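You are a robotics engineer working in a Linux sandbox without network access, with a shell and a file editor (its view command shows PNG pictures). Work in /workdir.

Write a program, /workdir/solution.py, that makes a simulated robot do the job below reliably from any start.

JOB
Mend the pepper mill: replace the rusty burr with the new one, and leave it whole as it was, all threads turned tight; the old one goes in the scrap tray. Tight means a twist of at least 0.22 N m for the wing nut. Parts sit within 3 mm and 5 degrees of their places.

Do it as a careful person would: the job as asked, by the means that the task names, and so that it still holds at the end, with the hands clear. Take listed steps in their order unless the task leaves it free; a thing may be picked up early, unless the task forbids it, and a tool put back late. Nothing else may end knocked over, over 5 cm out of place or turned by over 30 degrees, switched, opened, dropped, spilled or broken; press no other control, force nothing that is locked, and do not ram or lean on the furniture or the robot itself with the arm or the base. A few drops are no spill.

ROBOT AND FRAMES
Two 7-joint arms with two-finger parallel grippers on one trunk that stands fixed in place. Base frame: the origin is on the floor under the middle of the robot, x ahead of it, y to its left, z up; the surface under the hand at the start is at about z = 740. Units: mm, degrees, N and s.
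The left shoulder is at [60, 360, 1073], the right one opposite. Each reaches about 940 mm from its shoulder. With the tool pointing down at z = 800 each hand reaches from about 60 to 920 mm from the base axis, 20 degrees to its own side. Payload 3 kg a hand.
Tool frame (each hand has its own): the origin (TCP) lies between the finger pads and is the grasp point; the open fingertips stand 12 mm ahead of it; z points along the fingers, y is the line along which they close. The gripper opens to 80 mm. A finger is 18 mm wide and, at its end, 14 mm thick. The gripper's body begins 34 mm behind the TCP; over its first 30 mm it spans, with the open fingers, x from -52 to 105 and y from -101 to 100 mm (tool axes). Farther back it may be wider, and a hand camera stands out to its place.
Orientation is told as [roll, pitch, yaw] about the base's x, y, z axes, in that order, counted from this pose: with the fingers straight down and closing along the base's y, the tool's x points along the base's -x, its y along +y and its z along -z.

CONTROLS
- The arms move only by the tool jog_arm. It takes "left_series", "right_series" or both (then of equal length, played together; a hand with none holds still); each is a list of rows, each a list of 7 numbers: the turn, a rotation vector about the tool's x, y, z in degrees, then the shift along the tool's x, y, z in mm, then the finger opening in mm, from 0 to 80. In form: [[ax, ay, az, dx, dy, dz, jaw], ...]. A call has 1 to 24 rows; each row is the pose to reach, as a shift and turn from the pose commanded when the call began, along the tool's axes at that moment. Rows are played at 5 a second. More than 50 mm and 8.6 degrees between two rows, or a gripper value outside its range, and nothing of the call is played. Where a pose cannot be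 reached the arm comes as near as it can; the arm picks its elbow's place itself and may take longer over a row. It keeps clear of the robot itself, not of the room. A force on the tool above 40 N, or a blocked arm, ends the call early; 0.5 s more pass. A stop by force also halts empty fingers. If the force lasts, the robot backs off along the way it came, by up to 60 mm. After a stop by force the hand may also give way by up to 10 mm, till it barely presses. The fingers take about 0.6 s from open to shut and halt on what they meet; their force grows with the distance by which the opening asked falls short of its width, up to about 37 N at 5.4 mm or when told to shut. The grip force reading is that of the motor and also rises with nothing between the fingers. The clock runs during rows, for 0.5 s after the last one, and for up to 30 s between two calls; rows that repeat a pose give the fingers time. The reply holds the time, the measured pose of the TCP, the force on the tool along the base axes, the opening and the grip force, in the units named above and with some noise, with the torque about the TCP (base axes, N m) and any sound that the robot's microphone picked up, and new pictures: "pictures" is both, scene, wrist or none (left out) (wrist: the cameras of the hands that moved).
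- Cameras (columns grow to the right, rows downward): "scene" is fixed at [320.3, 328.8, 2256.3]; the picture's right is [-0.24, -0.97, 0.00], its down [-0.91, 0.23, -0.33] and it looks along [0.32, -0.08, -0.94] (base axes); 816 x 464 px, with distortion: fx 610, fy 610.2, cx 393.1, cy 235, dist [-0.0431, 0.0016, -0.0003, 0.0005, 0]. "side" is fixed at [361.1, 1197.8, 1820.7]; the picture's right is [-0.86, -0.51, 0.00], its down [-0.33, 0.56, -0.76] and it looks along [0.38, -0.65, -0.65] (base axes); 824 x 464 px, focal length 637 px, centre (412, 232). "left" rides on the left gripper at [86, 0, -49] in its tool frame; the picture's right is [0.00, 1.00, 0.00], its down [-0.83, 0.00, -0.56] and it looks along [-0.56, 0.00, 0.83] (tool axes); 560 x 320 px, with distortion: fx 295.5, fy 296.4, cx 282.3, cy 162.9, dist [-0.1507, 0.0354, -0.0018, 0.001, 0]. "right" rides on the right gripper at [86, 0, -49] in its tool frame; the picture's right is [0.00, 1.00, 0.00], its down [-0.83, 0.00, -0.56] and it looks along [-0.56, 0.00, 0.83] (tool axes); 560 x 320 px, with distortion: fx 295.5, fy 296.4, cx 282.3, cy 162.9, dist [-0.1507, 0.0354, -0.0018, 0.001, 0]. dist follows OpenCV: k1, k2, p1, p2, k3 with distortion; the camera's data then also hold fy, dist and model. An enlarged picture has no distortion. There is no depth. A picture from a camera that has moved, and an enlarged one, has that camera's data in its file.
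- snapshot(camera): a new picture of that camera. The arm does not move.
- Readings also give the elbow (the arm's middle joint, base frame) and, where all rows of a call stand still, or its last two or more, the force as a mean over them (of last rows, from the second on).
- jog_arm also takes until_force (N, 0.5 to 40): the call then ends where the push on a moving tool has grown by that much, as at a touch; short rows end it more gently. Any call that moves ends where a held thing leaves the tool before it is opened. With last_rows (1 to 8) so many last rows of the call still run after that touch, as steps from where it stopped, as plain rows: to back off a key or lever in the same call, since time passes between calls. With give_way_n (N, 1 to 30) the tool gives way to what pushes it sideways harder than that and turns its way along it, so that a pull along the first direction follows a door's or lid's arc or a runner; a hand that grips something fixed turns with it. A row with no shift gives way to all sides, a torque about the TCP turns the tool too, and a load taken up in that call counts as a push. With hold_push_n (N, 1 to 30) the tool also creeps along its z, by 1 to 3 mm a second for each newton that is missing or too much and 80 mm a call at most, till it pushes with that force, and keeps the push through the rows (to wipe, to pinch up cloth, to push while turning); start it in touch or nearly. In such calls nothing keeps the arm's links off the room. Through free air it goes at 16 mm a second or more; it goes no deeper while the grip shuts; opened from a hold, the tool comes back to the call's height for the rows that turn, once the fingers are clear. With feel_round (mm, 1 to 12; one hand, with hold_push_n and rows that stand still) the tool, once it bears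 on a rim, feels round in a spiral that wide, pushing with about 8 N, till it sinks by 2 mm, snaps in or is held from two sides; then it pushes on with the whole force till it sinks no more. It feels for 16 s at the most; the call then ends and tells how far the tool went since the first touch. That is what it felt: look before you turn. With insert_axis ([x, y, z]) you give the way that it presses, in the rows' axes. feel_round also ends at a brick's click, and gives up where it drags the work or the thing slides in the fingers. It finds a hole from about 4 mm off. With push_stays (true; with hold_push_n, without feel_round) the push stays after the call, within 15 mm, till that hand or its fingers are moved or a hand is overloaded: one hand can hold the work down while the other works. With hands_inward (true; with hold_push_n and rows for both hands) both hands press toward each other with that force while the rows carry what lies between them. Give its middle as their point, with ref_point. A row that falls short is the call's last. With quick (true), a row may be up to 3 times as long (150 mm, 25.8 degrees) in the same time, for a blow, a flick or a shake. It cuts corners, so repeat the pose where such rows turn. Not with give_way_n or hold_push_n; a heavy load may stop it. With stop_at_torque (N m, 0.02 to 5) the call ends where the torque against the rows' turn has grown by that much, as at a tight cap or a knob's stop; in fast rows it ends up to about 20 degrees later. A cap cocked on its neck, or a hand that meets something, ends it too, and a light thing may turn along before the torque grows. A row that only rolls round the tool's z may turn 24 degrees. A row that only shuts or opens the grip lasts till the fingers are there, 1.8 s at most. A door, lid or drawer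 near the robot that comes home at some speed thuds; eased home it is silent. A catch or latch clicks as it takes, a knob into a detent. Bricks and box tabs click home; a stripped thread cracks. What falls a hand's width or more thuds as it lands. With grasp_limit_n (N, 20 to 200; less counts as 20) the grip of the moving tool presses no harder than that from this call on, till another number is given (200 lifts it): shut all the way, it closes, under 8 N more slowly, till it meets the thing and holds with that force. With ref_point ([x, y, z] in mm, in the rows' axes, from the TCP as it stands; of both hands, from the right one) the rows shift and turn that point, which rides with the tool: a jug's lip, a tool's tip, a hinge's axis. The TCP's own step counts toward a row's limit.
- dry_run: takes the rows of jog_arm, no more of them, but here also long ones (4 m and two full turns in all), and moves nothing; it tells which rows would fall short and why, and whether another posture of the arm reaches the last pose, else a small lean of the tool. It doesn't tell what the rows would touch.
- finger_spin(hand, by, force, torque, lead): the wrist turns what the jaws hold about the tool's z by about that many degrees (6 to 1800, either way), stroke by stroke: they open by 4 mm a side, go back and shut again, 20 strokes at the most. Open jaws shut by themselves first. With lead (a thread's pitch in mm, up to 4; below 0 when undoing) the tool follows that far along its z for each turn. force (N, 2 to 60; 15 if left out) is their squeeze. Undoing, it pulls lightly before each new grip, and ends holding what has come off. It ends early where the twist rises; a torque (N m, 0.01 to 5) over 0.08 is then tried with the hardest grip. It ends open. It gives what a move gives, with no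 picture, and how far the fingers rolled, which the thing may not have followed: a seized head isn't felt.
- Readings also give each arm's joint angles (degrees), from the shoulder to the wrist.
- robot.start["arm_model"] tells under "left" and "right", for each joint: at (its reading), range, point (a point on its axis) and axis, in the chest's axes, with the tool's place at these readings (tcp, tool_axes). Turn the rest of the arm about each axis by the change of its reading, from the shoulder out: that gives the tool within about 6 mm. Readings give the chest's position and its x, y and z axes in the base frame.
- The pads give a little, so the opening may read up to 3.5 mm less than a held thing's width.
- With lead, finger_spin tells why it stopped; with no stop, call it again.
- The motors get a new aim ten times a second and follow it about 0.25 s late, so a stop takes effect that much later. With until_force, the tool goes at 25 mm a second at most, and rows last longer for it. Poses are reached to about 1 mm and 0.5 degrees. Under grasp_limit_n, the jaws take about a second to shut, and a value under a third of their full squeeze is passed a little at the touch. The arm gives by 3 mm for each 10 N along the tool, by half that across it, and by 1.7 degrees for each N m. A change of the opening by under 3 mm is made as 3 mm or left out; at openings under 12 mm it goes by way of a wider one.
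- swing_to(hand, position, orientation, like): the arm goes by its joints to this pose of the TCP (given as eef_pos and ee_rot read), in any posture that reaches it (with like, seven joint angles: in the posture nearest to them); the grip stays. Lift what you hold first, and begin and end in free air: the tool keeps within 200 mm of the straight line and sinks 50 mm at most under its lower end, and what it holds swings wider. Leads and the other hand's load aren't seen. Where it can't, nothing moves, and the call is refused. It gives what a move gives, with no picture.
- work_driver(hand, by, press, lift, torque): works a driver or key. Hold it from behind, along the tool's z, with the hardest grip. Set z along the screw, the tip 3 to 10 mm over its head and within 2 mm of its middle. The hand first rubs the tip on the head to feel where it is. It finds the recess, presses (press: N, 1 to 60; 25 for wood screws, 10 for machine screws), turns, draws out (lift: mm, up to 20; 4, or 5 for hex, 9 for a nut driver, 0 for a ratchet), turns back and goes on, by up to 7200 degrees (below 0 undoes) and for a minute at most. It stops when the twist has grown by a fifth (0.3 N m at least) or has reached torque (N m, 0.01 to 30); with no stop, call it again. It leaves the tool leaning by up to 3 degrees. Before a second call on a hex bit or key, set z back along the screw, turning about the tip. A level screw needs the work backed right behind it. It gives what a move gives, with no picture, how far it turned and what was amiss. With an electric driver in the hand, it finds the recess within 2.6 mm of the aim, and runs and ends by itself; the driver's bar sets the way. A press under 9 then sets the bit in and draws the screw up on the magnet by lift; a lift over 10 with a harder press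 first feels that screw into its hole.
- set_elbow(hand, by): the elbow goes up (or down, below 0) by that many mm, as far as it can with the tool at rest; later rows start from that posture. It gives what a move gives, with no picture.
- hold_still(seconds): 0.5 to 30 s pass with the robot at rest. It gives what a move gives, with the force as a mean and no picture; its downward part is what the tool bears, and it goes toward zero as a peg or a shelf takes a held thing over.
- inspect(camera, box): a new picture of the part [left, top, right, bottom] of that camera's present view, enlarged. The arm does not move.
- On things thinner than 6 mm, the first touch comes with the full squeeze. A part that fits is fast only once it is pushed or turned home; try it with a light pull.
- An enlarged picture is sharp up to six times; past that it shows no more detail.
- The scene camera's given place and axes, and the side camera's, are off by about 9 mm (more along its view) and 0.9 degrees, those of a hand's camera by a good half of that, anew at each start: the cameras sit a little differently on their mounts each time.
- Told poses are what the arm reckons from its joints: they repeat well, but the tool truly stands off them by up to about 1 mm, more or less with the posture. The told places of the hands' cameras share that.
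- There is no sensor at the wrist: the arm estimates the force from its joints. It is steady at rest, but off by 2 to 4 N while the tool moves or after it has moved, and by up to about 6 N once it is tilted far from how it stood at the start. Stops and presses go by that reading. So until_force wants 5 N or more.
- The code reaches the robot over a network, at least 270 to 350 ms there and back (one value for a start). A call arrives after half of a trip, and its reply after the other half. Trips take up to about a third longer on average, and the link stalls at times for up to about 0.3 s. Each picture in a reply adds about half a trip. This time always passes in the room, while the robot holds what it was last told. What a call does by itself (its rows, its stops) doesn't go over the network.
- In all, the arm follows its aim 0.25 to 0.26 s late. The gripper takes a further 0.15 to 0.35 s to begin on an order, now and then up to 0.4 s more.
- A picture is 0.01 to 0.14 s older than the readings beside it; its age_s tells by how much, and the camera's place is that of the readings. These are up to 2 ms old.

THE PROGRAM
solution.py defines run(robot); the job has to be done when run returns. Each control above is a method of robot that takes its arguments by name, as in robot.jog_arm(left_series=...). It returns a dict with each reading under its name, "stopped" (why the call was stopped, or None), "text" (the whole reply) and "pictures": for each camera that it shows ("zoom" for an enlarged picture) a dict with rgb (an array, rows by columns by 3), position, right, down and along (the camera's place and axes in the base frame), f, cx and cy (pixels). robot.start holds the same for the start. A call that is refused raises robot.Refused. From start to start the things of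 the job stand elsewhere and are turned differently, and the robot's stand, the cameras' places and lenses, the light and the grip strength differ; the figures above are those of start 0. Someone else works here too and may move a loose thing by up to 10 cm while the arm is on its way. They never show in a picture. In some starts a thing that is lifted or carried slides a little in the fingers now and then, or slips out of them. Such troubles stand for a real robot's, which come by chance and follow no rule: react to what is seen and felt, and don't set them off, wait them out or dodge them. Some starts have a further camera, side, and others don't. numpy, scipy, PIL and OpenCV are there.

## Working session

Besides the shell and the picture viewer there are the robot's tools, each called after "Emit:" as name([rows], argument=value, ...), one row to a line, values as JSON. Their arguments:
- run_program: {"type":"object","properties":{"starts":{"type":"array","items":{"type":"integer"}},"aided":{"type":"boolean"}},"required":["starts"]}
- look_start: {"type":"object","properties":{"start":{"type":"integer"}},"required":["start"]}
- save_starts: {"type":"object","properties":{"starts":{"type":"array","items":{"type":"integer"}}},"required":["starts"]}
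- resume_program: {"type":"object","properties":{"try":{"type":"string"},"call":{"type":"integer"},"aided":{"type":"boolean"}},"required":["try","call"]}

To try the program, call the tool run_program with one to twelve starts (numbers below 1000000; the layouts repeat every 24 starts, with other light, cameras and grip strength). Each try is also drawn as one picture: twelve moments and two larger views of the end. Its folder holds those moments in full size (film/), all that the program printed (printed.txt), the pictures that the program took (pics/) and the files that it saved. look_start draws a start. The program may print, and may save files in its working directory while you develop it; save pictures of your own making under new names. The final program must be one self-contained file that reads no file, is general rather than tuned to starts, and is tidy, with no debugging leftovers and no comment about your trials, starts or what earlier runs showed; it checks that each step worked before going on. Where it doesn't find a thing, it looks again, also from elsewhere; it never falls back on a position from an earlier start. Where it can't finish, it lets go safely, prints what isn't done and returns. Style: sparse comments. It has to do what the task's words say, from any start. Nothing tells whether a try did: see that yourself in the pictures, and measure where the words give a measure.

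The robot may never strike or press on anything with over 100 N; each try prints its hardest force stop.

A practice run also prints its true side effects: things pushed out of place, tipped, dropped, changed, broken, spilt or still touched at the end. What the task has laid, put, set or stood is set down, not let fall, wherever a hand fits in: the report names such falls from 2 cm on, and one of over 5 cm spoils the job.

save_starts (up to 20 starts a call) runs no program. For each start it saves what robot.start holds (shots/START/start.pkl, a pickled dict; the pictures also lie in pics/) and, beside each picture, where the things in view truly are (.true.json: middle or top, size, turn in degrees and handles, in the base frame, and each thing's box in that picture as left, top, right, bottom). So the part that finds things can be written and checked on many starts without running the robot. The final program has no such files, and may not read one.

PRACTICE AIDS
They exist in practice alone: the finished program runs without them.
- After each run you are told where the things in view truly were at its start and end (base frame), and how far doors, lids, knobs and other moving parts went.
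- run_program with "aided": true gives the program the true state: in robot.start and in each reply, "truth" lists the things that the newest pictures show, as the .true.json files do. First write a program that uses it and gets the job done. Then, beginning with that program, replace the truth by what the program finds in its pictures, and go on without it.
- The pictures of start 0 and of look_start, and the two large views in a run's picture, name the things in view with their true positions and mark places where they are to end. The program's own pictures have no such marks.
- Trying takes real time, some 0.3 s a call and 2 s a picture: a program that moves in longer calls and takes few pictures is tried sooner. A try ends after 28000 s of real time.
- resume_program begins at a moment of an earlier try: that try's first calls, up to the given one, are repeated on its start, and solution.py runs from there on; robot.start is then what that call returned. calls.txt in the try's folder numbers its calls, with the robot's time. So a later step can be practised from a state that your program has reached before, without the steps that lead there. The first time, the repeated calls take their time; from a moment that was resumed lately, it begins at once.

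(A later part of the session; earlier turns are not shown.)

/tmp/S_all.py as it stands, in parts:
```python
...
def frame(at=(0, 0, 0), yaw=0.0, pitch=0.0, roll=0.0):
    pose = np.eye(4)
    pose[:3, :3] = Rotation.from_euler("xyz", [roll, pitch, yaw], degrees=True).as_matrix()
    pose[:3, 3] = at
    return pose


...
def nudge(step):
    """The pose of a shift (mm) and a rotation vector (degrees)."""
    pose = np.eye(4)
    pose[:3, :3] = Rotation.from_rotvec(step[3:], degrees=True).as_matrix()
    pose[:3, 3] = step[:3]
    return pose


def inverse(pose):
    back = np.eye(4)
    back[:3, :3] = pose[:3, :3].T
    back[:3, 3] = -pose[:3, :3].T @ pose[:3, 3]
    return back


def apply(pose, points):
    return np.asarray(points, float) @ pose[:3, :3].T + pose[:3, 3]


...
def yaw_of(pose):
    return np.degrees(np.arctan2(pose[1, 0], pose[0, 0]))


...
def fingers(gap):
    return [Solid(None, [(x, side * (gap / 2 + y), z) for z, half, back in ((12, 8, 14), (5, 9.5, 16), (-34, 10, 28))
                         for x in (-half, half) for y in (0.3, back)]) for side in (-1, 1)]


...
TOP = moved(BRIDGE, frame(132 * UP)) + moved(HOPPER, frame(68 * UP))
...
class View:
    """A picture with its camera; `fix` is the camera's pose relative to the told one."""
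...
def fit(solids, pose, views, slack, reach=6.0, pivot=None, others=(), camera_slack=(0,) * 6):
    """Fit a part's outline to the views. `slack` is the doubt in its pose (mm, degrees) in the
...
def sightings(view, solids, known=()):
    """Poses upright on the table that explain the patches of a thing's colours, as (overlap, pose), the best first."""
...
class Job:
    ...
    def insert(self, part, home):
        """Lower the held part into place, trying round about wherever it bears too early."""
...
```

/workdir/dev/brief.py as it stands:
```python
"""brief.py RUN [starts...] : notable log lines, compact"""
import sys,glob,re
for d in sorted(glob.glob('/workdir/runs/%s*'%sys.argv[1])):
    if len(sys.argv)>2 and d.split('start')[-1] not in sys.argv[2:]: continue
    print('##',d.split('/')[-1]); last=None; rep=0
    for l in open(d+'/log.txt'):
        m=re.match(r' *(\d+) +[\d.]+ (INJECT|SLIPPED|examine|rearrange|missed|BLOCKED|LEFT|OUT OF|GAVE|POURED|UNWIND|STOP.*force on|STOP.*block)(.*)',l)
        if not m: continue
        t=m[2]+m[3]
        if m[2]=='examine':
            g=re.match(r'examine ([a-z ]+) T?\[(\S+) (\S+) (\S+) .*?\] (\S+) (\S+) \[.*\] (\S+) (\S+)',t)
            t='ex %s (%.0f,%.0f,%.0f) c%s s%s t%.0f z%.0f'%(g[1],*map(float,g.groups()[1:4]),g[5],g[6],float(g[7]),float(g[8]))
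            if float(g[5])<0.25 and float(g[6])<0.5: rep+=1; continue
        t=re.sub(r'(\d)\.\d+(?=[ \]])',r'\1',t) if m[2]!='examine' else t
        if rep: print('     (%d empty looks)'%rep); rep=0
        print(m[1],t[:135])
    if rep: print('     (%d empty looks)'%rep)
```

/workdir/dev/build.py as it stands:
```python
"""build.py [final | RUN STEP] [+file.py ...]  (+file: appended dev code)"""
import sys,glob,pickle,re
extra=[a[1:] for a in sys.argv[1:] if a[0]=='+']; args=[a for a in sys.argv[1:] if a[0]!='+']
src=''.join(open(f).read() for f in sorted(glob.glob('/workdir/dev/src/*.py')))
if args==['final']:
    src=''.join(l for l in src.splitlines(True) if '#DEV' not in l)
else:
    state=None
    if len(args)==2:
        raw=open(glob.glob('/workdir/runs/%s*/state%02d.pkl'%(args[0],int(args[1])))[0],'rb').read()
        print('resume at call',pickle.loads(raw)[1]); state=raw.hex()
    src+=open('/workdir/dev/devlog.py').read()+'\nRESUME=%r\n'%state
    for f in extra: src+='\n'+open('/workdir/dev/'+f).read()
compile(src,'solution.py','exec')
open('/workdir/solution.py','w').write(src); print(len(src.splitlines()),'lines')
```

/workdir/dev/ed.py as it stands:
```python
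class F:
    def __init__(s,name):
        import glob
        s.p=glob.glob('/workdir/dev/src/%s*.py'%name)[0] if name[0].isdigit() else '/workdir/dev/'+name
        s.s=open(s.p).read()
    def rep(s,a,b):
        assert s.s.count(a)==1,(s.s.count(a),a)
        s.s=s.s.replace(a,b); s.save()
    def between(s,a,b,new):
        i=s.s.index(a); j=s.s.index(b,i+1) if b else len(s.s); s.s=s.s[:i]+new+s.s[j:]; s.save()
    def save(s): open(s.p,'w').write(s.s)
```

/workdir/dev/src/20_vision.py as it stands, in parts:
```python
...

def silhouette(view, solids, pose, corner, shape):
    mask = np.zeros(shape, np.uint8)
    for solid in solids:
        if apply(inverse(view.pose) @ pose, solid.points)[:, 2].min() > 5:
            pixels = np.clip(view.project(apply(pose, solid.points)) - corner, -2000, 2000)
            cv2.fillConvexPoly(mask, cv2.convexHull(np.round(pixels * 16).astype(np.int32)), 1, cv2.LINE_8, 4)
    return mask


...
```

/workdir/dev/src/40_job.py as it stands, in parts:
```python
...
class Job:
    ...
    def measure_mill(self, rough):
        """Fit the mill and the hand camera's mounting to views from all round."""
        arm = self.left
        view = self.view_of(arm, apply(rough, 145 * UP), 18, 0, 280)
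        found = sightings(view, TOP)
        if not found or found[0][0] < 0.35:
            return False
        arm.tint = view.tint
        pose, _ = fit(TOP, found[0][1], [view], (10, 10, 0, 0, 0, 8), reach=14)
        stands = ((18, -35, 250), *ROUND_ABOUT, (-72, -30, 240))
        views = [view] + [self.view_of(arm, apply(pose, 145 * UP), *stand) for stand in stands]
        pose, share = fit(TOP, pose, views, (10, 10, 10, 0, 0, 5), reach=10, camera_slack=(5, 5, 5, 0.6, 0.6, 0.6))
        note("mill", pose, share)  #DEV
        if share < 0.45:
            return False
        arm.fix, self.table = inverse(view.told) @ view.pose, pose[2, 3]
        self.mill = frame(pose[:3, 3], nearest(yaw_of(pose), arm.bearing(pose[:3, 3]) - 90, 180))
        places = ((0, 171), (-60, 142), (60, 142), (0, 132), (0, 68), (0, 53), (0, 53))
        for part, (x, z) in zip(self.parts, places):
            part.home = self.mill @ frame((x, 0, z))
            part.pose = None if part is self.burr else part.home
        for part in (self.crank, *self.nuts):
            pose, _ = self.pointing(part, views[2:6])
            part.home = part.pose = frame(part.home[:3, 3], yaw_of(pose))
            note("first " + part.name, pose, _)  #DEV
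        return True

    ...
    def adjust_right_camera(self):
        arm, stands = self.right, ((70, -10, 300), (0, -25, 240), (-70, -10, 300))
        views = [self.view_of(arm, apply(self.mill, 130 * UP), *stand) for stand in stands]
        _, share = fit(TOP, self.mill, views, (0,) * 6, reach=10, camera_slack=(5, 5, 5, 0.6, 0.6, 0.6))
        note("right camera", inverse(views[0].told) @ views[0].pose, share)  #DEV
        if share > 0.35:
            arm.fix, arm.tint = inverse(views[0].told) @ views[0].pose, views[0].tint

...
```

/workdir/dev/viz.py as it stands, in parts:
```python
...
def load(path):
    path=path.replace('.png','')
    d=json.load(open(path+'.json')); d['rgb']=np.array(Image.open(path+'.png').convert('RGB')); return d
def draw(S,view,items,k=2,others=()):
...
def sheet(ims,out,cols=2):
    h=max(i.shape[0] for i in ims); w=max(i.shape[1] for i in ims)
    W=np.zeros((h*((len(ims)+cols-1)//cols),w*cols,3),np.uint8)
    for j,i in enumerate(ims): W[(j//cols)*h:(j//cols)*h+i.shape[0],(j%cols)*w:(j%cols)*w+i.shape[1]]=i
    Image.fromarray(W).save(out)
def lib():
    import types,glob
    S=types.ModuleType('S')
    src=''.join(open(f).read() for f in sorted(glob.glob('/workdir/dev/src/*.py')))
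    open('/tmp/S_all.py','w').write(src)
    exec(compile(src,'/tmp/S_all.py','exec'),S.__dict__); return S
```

```bash
cd /workdir; grep -v truth runs/042_start62/log.txt | cut -c1-200 | head -40; ls runs/042_start62/pics | grep png | head -60 | tr '\n' ' '; cat dev/mont.py; cat dev/viz.py; python dev/brief.py 042 | cut -c1-150
```

```text
   0    0.0 ===== 0 find the mill, the tray and the new burr
  17   40.0 mill [794.2 124.2 736.6 | 0.0 0.0 90.1] 0.35
  33   77.3 mill [794.2 124.6 736.3 | 0.0 0.0 90.1] 0.35
  49  112.3 mill [794.0 124.7 736.1 | 0.0 0.0 90.1] 0.34
  65  149.1 mill [794.1 124.5 736.1 | 0.0 0.0 90.1] 0.34
  85  198.6 mill [795.6 122.9 736.9 | 0.0 0.0 90.1] 0.34
  90  210.9 GAVE UP Traceback (most recent call last):
  File "solution.py", line 1672, in run
    job.mend()
    ~~~~~~~~^^
  File "solution.py", line 1642, in mend
    action(*parts)
    ~~~~~~^^^^^^^^
  File "solution.py", line 904, in survey
    raise Trouble("the mill is not to be seen")
<run_path>.Trouble: the mill is not to be seen

000_left.png 000_right.png 000_scene.png 000_side.png 004_scene.png 007_left.png 009_left.png 012_left.png 015_left.png 018_left.png 020_left.png 023_left.png 026_side.png 028_left.png 031_left.png 034_left.png 036_left.png 039_left.png 042_left.png 044_left.png 047_left.png 050_left.png 052_left.png 055_left.png 057_left.png 060_left.png 063_left.png 065_left.png 068_left.png 071_left.png 073_left.png 076_left.png 078_left.png 081_left.png 083_left.png 086_left.png 088_left.png 092_right.png 096_left.png 098_left.png 101_left.png 103_left.png 105_left.png 108_left.png 110_left.png 114_right.png 116_right.png 118_scene.png import sys,glob,os
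from PIL import Image,ImageDraw
# usage: mont.py out cols scale files...
out,cols,sc=sys.argv[1],int(sys.argv[2]),float(sys.argv[3])
fs=sys.argv[4:]
ims=[Image.open(f).convert('RGB') for f in fs]
w,h=int(560*sc),int(320*sc)
W=Image.new('RGB',(w*cols,h*((len(ims)+cols-1)//cols)))
for i,(f,im) in enumerate(zip(fs,ims)):
    k=min(w/im.width,h/im.height); im=im.resize((int(im.width*k),int(im.height*k)),Image.LANCZOS)
    d=ImageDraw.Draw(im); d.rectangle([0,0,110,12],fill='black'); d.text((2,0),os.path.basename(f)[:-4],fill='yellow')
    W.paste(im,((i%cols)*w,(i//cols)*h))
W.save(out)
import json,numpy as np,cv2
from PIL import Image
def load(path):
    path=path.replace('.png','')
    d=json.load(open(path+'.json')); d['rgb']=np.array(Image.open(path+'.png').convert('RGB')); return d
def draw(S,view,items,k=2,others=()):
    im=cv2.resize(view.rgb.astype(np.uint8),None,fx=k,fy=k,interpolation=cv2.INTER_CUBIC)
    for solids,pose in items:
        pts,n,c=S.outline(view,solids,pose,others)
        if not len(pts): continue
        px=view.project(S.apply(pose,pts)); off,f=S.edges(view,px,n,c,3.0)
        for p,o,ff in zip(px,off,f):
            q=((p+0.5)*k-0.5)*16
            cv2.circle(im,(int(q[0]),int(q[1])),14,(0,255,255) if ff and abs(o)<1.5 else (255,0,255),-1,cv2.LINE_AA,4)
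    return im
def sheet(ims,out,cols=2):
    h=max(i.shape[0] for i in ims); w=max(i.shape[1] for i in ims)
    W=np.zeros((h*((len(ims)+cols-1)//cols),w*cols,3),np.uint8)
    for j,i in enumerate(ims): W[(j//cols)*h:(j//cols)*h+i.shape[0],(j%cols)*w:(j%cols)*w+i.shape[1]]=i
    Image.fromarray(W).save(out)
def lib():
    import types,glob
    S=types.ModuleType('S')
    src=''.join(open(f).read() for f in sorted(glob.glob('/workdir/dev/src/*.py')))
    open('/tmp/S_all.py','w').write(src)
    exec(compile(src,'/tmp/S_all.py','exec'),S.__dict__); return S
## 042_start60
208 ex rusty burr (887,-178,765) c0.71 s0.89 t97 z743
## 042_start61
210 ex rusty burr (887,-211,765) c0.75 s0.89 t97 z744
## 042_start62
90 GAVE UP Traceback (most recent call last):
## 042_start63
41 SLIPPED crank [668 550 779 | -0 -0 28]
51 ex crank (656,542,742) c0.83 s0.95 t0 z741
89 SLIPPED wing nut [656 439 947 | 0 0 27]
99 ex wing nut (659,415,750) c0.79 s0.97 t96 z741
334 rearrange wing nut T[659 414 750 | -83 -15 -122] left T[646 422 756 | 0 -32 -30] 35 T[0 -0 -0 | -0 52 0]
347 SLIPPED wing nut [647 436 949 | -54 14 46]
357 ex wing nut (632,552,761) c0.80 s0.94 t180 z740
357 rearrange wing nut T[631 552 762 | -0 -0 63] left T[635 550 758 | 0 52 -26] 36 T[0 -0 0 | -0 -12 -0]
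385 ex wing nut (642,483,749) c0.82 s0.97 t95 z740
385 rearrange wing nut T[642 483 750 | 84 -16 179] left T[641 469 758 | -0 52 -90] 35 T[-0 0 -0 | 0 -32 0]
414 ex wing nut (646,434,741) c0.75 s0.97 t0 z741
## 042_start64
167 ex hopper (799,119,809) c0.83 s0.92 t0 z809
## 042_start65
87 SLIPPED wing nut [686 382 944 | -0 -0 40]
97 ex wing nut (684,368,749) c0.66 s0.78 t97 z740
260 SLIPPED bridge [631 249 945 | 0 0 -90]
269 ex bridge (542,242,753) c0.72 s0.98 t90 z740
269 rearrange bridge T[542 241 753 | 89 0 -74] left T[567 248 756 | 0 48 16] 23 T[0 0 0 | -0 -36 0]
280 SLIPPED bridge T[542 242 970 | 89 0 -74]
289 ex bridge (685,289,741) c0.85 s0.98 t1 z740
384 rearrange wing nut T[684 368 750 | 82 -16 44] left T[674 378 756 | 0 -32 -50] 35 T[-0 -0 -0 | -0 52 -0]
413 ex wing nut (643,470,741) c0.75 s0.95 t0 z741
## 042_start66
205 ex rusty burr (915,-195,776) c0.67 s0.89 t101 z744
## 042_start67
## 042_start68
205 ex rusty burr (887,-204,768) c0.73 s0.90 t98 z745
286 SLIPPED wing nut [639 389 850 | 0 -0 14]
296 ex wing nut (640,390,741) c0.70 s0.97 t1 z741
## 042_start69
205 ex rusty burr (888,-182,766) c0.78 s0.89 t97 z743
## 042_start70
250 missed bridge 0 T[631 248 766 | -0 0 -90] T[630 249 766 | 0 0 -90]
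261 ex bridge (597,314,741) c0.82 s0.99 t3 z740
## 042_start71
```

```bash
cd /workdir && cd runs/042_start62/pics && python /workdir/dev/mont.py /tmp/m1.png 3 1 004_scene.png 007_left.png 009_left.png 012_left.png 015_left.png 018_left.png 020_left.png 023_left.png 026_side.png; cat /workdir/dev/over.py; cat 007_left.json; grep -h " mill \[" /workdir/runs/04[012]*/log.txt | cut -c1-100
```

```text
"""over.py RUN [pattern|numbers...] -> /tmp/m1.png with model outlines"""
import sys,glob,pickle,re; sys.path.insert(0,'/workdir/dev')
from viz import *; S=lib()
def notes(run):
    out=[]
    with open(run+'/notes.pkl','rb') as f:
        while True:
            try: out.append(pickle.load(f))
            except Exception: return out
def trace(run):
    T={}
    for l in open(run+'/trace.txt'):
        m=re.match(r'(\d+) \S+ \S+ (\w) (\[.*?\]) (\[.*?\]) .* gap (\S+)',l)
        if m: T[int(m[1])]=(eval(m[3]),eval(m[4]),float(m[5]))
    return T
SOL={'crank':S.CRANK,'nut':S.NUT,'bridge':S.BRIDGE,'hopper':S.HOPPER,'rusty':S.burr_solids('rust'),'new burr':S.burr_solids('steel'),'block':S.STOCK,'tray':S.TRAY}
def pics(run):
    ns=[int(x) for x in open(run+'/picorder.txt').read().split()]
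    fs=sorted(glob.glob(run+'/pics/*.png'),key=lambda f:int(f.split('/')[-1].split('_')[0]))
    return dict(zip(ns,fs[-len(ns):]))
def getview(run,n):
    st=pickle.load(open(sorted(glob.glob(run+'/state*.pkl'))[-1],'rb'))
    f=pics(run)[n]
    side=f.split('_')[-1][:-4]
    if side not in('left','right'): return S.View(load(f),np.eye(4)),None
    a=st[4][side=='right']; v=S.View(load(f),a['fix'],a['tint'])
    p,r,g=trace(run)[n]; tool=S.tool_at(p,r[2],r[1],r[0]); v.fingers=[(S.fingers(g),tool)]
    return v,tool
if __name__=='__main__':
    run=glob.glob('/workdir/runs/'+sys.argv[1]+'*')[0]; ims=[]; N=notes(run)
    want=[int(a) for a in sys.argv[2:] if a.isdigit()] or sorted({n for n,t,v in N if re.search(sys.argv[2],t) and n in pics(run)})
    for n in want:
        v,tool=getview(run,n); items=[]
        for k,t,vals in N:
            sol=[SOL[x] for x in SOL if x in t]
            if k==n and sol and 'truth' not in t and not t.startswith(('home','place')) and vals and getattr(vals[0],'shape',0)==(4,4):
                items.append((sol[0],tool@vals[0] if t.startswith('hold') else vals[0]))
        im=draw(S,v,items,1 if len(want)>4 else 1.5); cv2.putText(im,str(n),(3,14),0,0.5,(255,255,0),1); ims.append(im)
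    sheet(ims,'/tmp/m1.png',3 if len(want)>4 else 2)
{"position": [649.1, 120.6, 1116.4], "right": [-0.0096, 1.0, 0.0025], "down": [0.8291, 0.0065, 0.559], "along": [0.559, 0.0075, -0.8291], "f": 295.5, "cx": 282.3, "cy": 162.9, "fy": 296.4, "dist": [-0.1507, 0.0354, -0.0018, 0.001, 0], "model": "radial", "age_s": 0.042}  17   38.5 mill [799.7 119.4 740.6 | 0.0 0.0 89.9] 0.72
  17   39.6 mill [799.7 120.1 740.3 | 0.0 0.0 90.3] 0.74
  17   39.5 mill [799.3 120.0 740.6 | 0.0 0.0 90.0] 0.69
  17   39.6 mill [799.3 119.3 740.6 | 0.0 0.0 89.8] 0.74
  17   38.7 mill [800.6 120.9 741.3 | 0.0 0.0 90.2] 0.61
  17   40.5 mill [800.1 120.3 740.4 | 0.0 0.0 90.1] 0.73
  17   38.6 mill [799.6 119.1 739.7 | 0.0 0.0 90.0] 0.73
  17   40.5 mill [799.6 119.7 740.8 | 0.0 0.0 90.0] 0.72
  17   38.4 mill [799.6 119.5 740.5 | 0.0 0.0 89.8] 0.73
  17   39.6 mill [799.8 120.2 740.0 | 0.0 0.0 90.2] 0.74
  17   39.1 mill [799.3 120.1 740.1 | 0.0 0.0 90.1] 0.70
  17   39.2 mill [799.3 120.4 741.9 | 0.0 0.0 90.1] 0.62
  17   38.5 mill [799.3 119.2 740.4 | 0.0 0.0 89.9] 0.74
  17   38.8 mill [800.7 120.9 741.1 | 0.0 0.0 90.1] 0.62
  17   40.8 mill [800.1 120.3 740.6 | 0.0 0.0 90.0] 0.72
  17   42.5 mill [799.6 119.8 741.4 | 0.0 0.0 89.9] 0.72
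  17   38.5 mill [800.4 119.8 740.6 | 0.0 0.0 90.3] 0.68
  17   38.7 mill [800.0 120.2 740.6 | 0.0 0.0 90.1] 0.70
  17   40.0 mill [794.2 124.2 736.6 | 0.0 0.0 90.1] 0.35
  33   77.3 mill [794.2 124.6 736.3 | 0.0 0.0 90.1] 0.35
  49  112.3 mill [794.0 124.7 736.1 | 0.0 0.0 90.1] 0.34
  65  149.1 mill [794.1 124.5 736.1 | 0.0 0.0 90.1] 0.34
  85  198.6 mill [795.6 122.9 736.9 | 0.0 0.0 90.1] 0.34
  17   41.2 mill [800.5 118.0 741.6 | 0.0 0.0 89.8] 0.74
  17   37.3 mill [799.6 118.9 740.5 | 0.0 0.0 90.1] 0.70
  17   37.4 mill [800.5 119.0 741.0 | 0.0 0.0 89.8] 0.71
  17   40.5 mill [799.8 120.3 740.3 | 0.0 0.0 90.2] 0.69
  17   38.6 mill [799.9 119.2 740.7 | 0.0 0.0 89.9] 0.74
  17   37.2 mill [800.0 119.8 741.6 | 0.0 0.0 90.1] 0.65
  17   39.1 mill [800.3 119.7 740.6 | 0.0 0.0 90.1] 0.63
  17   38.1 mill [800.4 119.5 741.0 | 0.0 0.0 89.9] 0.72
  17   38.8 mill [799.4 119.5 740.5 | 0.0 0.0 89.9] 0.73
```

View /tmp/m1.png

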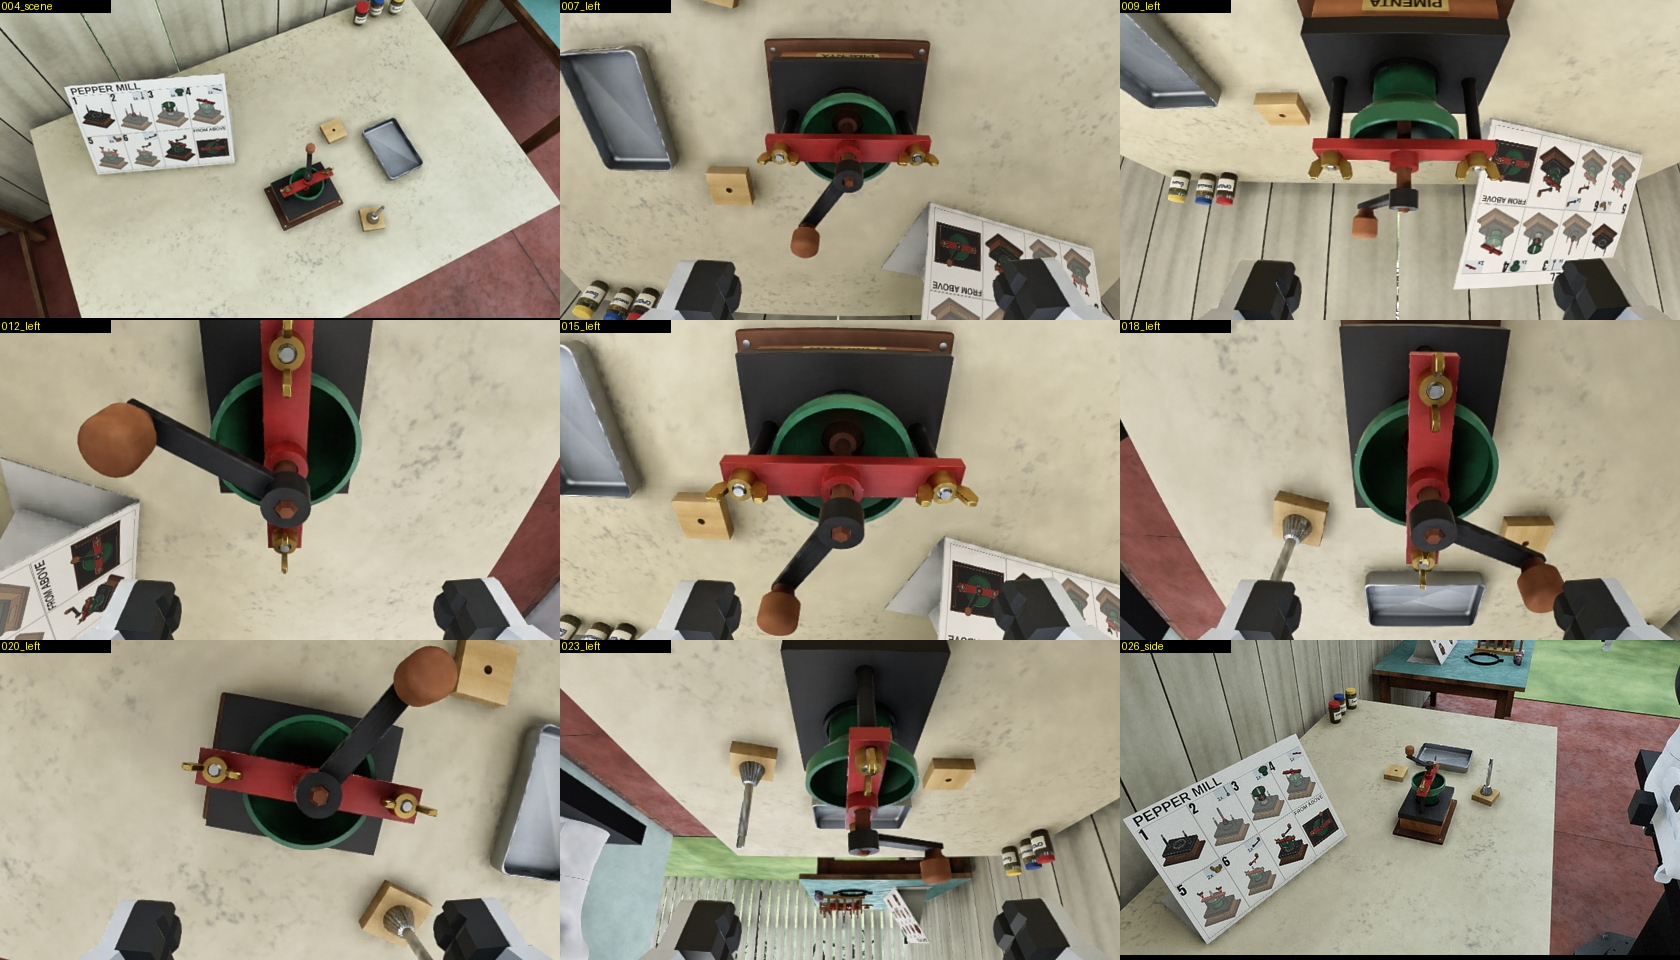

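```bash
cd /workdir && cat > dev/t_mill.py <<'E'
import sys,glob; sys.path.insert(0,'/workdir/dev')
from viz import *; S=lib()
from scipy.spatial.transform import Rotation
np.set_printoptions(precision=2,suppress=True,linewidth=200)
def views_of(run):
    fs=sorted(glob.glob(run+'/pics/*_left.png'),key=lambda f:int(f.split('/')[-1].split('_')[0]))[1:8]
    v=S.View(load(fs[0]),np.eye(4)); 
    vs=[v]+[S.View(load(f),np.eye(4),v.tint) for f in fs[1:]]
    for v in vs:
        tool=v.told@S.inverse(CAM); v.fingers=[(S.fingers(80),tool)]
    return vs
CAM=np.eye(4); CAM[:3,:3]=Rotation.from_matrix(np.array([[0,1,0],[-.83,0,-.56],[-.56,0,.83]]).T).as_matrix(); CAM[:3,3]=(86,0,-49)
def desc(vs,pose,share):
    fix=S.inverse(vs[0].told)@vs[0].pose
    return '%s yaw %.1f share %.2f fix %s %s'%(pose[:3,3],S.yaw_of(pose),share,fix[:3,3],Rotation.from_matrix(fix[:3,:3]).as_rotvec(degrees=True))
if __name__=='__main__':
    vs=views_of(glob.glob('/workdir/runs/'+sys.argv[1])[0])
    found=S.sightings(vs[0],S.TOP); print(found[0][0],found[0][1][:3,3])
    pose,sh=S.fit(S.TOP,found[0][1],vs[:1],(10,10,0,0,0,8),reach=14); print(desc(vs,pose,sh))
    for k in range(4):
        pose,sh=S.fit(S.TOP,pose,vs,(10,10,10,0,0,5),reach=10,camera_slack=(5,5,5,.6,.6,.6)); print(desc(vs,pose,sh))
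        if k==0: sheet([draw(S,v,[(S.TOP,pose)],1) for v in vs],'/tmp/m1.png',3)
E
python dev/t_mill.py 042_start62
```

```text
0.6831606788626846 [790.96 127.35 740.  ]
[792.83 127.84 740.  ] yaw 89.8 share 0.52 fix [0. 0. 0.] [0. 0. 0.]
[794.15 124.24 736.63] yaw 90.1 share 0.35 fix [-2.42 -3.41 12.69] [-0.35 -0.17 -0.21]
[799.76 118.92 741.21] yaw 90.1 share 0.73 fix [-8.33  3.33 12.66] [-0.45 -0.04 -0.3 ]
[799.77 118.93 741.2 ] yaw 90.2 share 0.73 fix [-8.41  3.36 12.67] [-0.44 -0.01 -0.33]
[799.77 118.93 741.2 ] yaw 90.2 share 0.73 fix [-8.41  3.36 12.67] [-0.44 -0.01 -0.34]
```

View /tmp/m1.png

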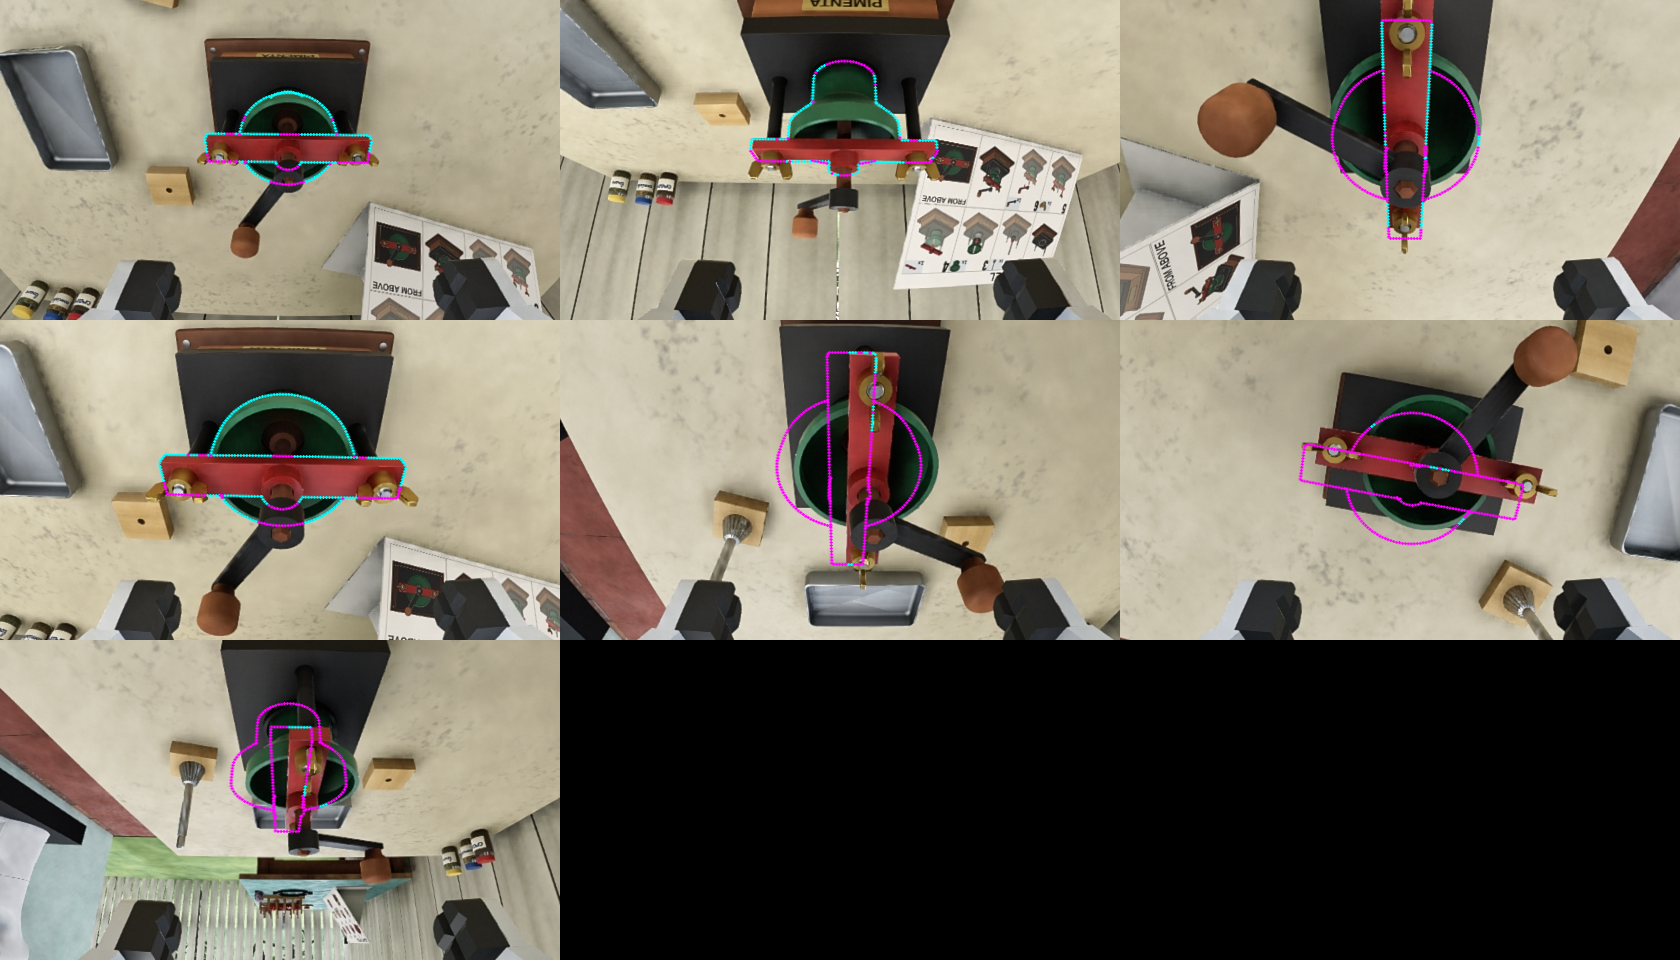

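```bash
cd /workdir && nproc && cat > dev/t_cal.py <<'E'
import sys,glob; sys.path.insert(0,'/workdir/dev')
from t_mill import *
from multiprocessing import Pool
def right_views(run):
    fs=sorted(glob.glob(run+'/pics/*_right.png'),key=lambda f:int(f.split('/')[-1].split('_')[0]))[1:4]
    vs=[S.View(load(f),np.eye(4)) for f in fs]
    for v in vs: v.fingers=[(S.fingers(80),v.told@S.inverse(CAM))]
    return vs
CS=(5,5,5,.6,.6,.6)
def solve(vs,pose,slack,plan):
    for reach in plan: pose,sh=S.fit(S.TOP,pose,vs,slack,reach=reach,camera_slack=CS)
    return pose,sh
PLANS=[(10,),(10,10),(25,10),(25,15,8),(35,20,10),(35,25,15,8)]
def job(a):
    run,seed=a; rng=np.random.default_rng(seed); out=[]
    for side in 'lr':
        get=views_of if side=='l' else right_views
        vs=get(run); mill=S.frame((800,120,740.5),90)
        if side=='l':
            p,_=S.fit(S.TOP,S.sightings(vs[0],S.TOP)[0][1],vs[:1],(10,10,0,0,0,8),reach=14)
            ref,rs=solve(vs,p,(10,10,10,0,0,5),(10,10,10))
        else: ref,rs=solve(vs,mill,(0,)*6,(25,10,10))
        fix=S.inverse(vs[0].told)@vs[0].pose
        err=S.nudge(rng.normal(size=6)*(7,7,12,.7,.7,.7))
        res=[]
        for plan in PLANS:
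            vs=get(run)
            for v in vs: v.told=v.pose=v.told@fix@S.inverse(err)
            if side=='l':
                f=S.sightings(vs[0],S.TOP)
                p,_=S.fit(S.TOP,f[0][1],vs[:1],(10,10,0,0,0,8),reach=14)
                p,sh=solve(vs,p,(10,10,10,0,0,5),plan)
            else: p,sh=solve(vs,mill,(0,)*6,plan)
            e=S.inverse(err)@S.inverse(vs[0].told)@vs[0].pose
            res.append((np.linalg.norm(S.apply(e,[0,0,150])-(0,0,150)),sh))
        out.append((side,run[-8:],fix[:3,3],rs,err[:3,3],res))
    return out
if __name__=='__main__':
    runs=[r for r in sorted(glob.glob('/workdir/runs/04[12]*')) if not r.endswith('62')]
    with Pool(8) as P: R=[x for o in P.map(job,[(r,i) for i,r in enumerate(runs*2)]) for x in o]
    for side in 'lr':
        rows=[r for r in R if r[0]==side]
        print(side,'real fix sd',np.array([r[2] for r in rows]).std(0),'ref share min',min(r[3] for r in rows))
        for k,plan in enumerate(PLANS):
            print(' ',plan,'bad',sum(r[5][k][0]>1.0 for r in rows),'of',len(rows),[(round(r[5][k][0],1),round(r[5][k][1],2)) for r in rows if r[5][k][0]>1.0][:9])
E
sed -i 's/round(r\[5\]\[k\]\[0\],1),round(r\[5\]\[k\]\[1\],2)/round(float(r[5][k][0]),1),round(float(r[5][k][1]),2)/' dev/t_cal.py; export OMP_NUM_THREADS=1 OPENBLAS_NUM_THREADS=1; time python dev/t_cal.py
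```

```text
2
l real fix sd [2.72 3.48 5.97] ref share min 0.6190738699007717
  (10,) bad 13 of 38 [(11.2, 0.38), (26.0, 0.25), (17.6, 0.22), (7.1, 0.4), (11.9, 0.35), (7.5, 0.4), (12.1, 0.28), (23.2, 0.29), (10.6, 0.39)]
  (10, 10) bad 6 of 38 [(19.2, 0.26), (14.6, 0.22), (17.8, 0.29), (31.5, 0.27), (12.3, 0.33), (13.4, 0.34)]
  (25, 10) bad 2 of 38 [(10.8, 0.33), (38.6, 0.33)]
  (25, 15, 8) bad 1 of 38 [(38.6, 0.32)]
  (35, 20, 10) bad 0 of 38 []
  (35, 25, 15, 8) bad 0 of 38 []
r real fix sd [2.97 2.89 5.04] ref share min 0.5537340619307832
  (10,) bad 5 of 38 [(15.4, 0.11), (1.8, 0.55), (11.1, 0.11), (1.1, 0.61), (24.1, 0.03)]
  (10, 10) bad 2 of 38 [(1.1, 0.63), (22.8, 0.05)]
  (25, 10) bad 0 of 38 []
  (25, 15, 8) bad 0 of 38 []
  (35, 20, 10) bad 0 of 38 []
  (35, 25, 15, 8) bad 0 of 38 []
real	3m24.181s
user	6m40.047s
sys	0m3.863s
```

```bash
cd /workdir && cat > /tmp/e.py <<'E'
import sys; sys.path.insert(0,'/workdir/dev')
from ed import *
f=F('40')
f.rep("""        pose, share = fit(TOP, pose, views, (10, 10, 10, 0, 0, 5), reach=10, camera_slack=(5, 5, 5, 0.6, 0.6, 0.6))
""","""        pose, share = calibrate(TOP, pose, views, (10, 10, 10, 0, 0, 5))
""")
f.rep("""        _, share = fit(TOP, self.mill, views, (0,) * 6, reach=10, camera_slack=(5, 5, 5, 0.6, 0.6, 0.6))
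""","""        _, share = calibrate(TOP, self.mill, views, (0,) * 6)
""")
f=F('20')
f.rep("""def silhouette(view,""",'''def calibrate(solids, pose, views, slack):
    """Fit a thing together with the mounting of the camera that took the views, from coarse to fine."""
    for reach in (35, 20, 10):
        pose, share = fit(solids, pose, views, slack, reach, camera_slack=(5, 5, 5, 0.6, 0.6, 0.6))
    return pose, share


def silhouette(view,''')
E
python /tmp/e.py; for s in 60 61 63 64 66 68; do grep -E "crank off|seated crank|insert crank" runs/042_start$s/log.txt | tail -4| cut -c1-140; echo; done; grep -v "truth wing\|truth crank" runs/042_start66/log.txt | awk '$1>=195 && $1<=235' | cut -c1-170
```

```text
 451 1099.6 insert crank 1.02 [0. 0. 0.] 0
 451 1099.6 crank off by 0.39
 461 1118.0 seated crank [800.2 119.7 912.8 | 0.2 2.7 -27.7] 0.91 [-0.1 -0.1 1.2 | 0.2 2.7 2.0]

 464 1114.7 insert crank 1.40 [0. 0. 0.] 40
 464 1114.7 crank off by 40.02
 466 1118.3 crank off by 0.30
 476 1136.8 seated crank [799.9 120.4 913.4 | -0.1 2.8 -28.2] 0.90 [-0.2 0.1 1.7 | -0.1 2.8 1.6]

 513 1345.2 insert crank 0.44 [0. 0. 0.] 0
 513 1345.2 crank off by -0.02
 523 1364.4 seated crank [800.5 118.3 912.9 | -0.2 2.6 -28.9] 0.92 [-0.2 0.3 0.4 | -0.2 2.6 1.4]

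 463 1107.9 insert crank 0.70 [0. 0. 0.] 40
 463 1107.9 crank off by 40.13
 465 1111.6 crank off by -0.09
 475 1129.4 seated crank [799.9 119.1 913.0 | -0.2 2.6 -27.6] 0.89 [0.2 0.3 1.5 | -0.2 2.6 2.3]

 469 1158.5 insert crank -0.94 [0. 0. 0.] 0
 469 1158.5 crank off by -0.31
 479 1177.9 seated crank [799.5 120.3 910.5 | -0.3 2.7 -26.7] 0.88 [-0.3 -0.1 -0.8 | -0.3 2.7 3.0]

 492 1163.7 insert crank 0.49 [0. 0. 0.] 40
 492 1163.7 crank off by 39.76
 494 1167.1 crank off by 0.78
 504 1185.1 seated crank [799.8 120.0 913.3 | 0.2 2.6 -29.1] 0.89 [-0.2 0.1 0.7 | 0.2 2.6 0.9]

 196  502.5       truth rusty burr (849.0, -196.0, 761.0) 97.00 101 (722.0, 799.0)
 196  502.5 sighted rusty burr T[886.3 -195.1 763.1 | -5.0 -86.1 -174.4] 0.30 T[886.3 -194.2 762.8 | -5.4 -86.5 -174.1]
 205  525.3 examine rusty burr T[914.7 -195.1 775.8 | 78.3 14.1 87.5] 0.67 0.89 [ 863.2 -195.6  766. ] 101.31 743.84
 205  525.3 grip rusty burr T[914.7 -195.1 775.8 | -3.1 -78.7 -176.5] 6.42
 207  534.4 sighted rusty burr T[913.6 -194.9 775.4 | -3.3 -79.5 -176.2] 0.94 T[914.7 -195.1 775.8 | -3.1 -78.7 -176.5]
 213  545.3 clasp rusty burr 11.50 T[849.9 -195.6 766.2 | -1.0 40.7 179.8] T[849.7 -195.5 766.3 | -0.8 40.5 -179.9]
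 216  550.8       truth burr (670.0, -45.0, 813.0) -95.00 0 (745.0, 881.0)
 216  550.8       truth rusty burr (761.0, -196.0, 927.0) 92.00 93 (897.0, 957.0)
 216  550.8 tray again [818.1 -194.8 740.0 | 0.0 0.0 0.2] 0.78
 221  561.1 tray touch -1.30
 225  566.7       truth rusty burr (819.0, -196.0, 756.0) 95.00 97 (722.0, 791.0)
 225  566.7 sighted rusty burr T[884.7 -194.9 763.6 | 0.6 -86.0 179.7] 0.81 T[884.9 -194.9 762.8 | 1.5 -86.7 178.6]
 225  566.7 ===== 8 put in the new burr
 225  566.7 grip new burr [669.2 -45.5 745.0 | 0.0 0.0 -22.7] 30.00
 229  581.6 sighted block [666.7 -44.1 740.0 | 0.0 0.0 81.8] 0.62
 234  591.3 clasp new burr 11.70 T[666.6 -44.3 848.7 | 0.1 -25.2 -23.3] T[666.7 -44.1 849.0 | 0.0 -25.0 -23.2]
 235  593.0 mount new burr [799.8 120.3 793.3 | 0.0 0.0 -9.8] 12.86
```

```bash
cd /workdir && python dev/build.py
```

```text
1766 lines
```

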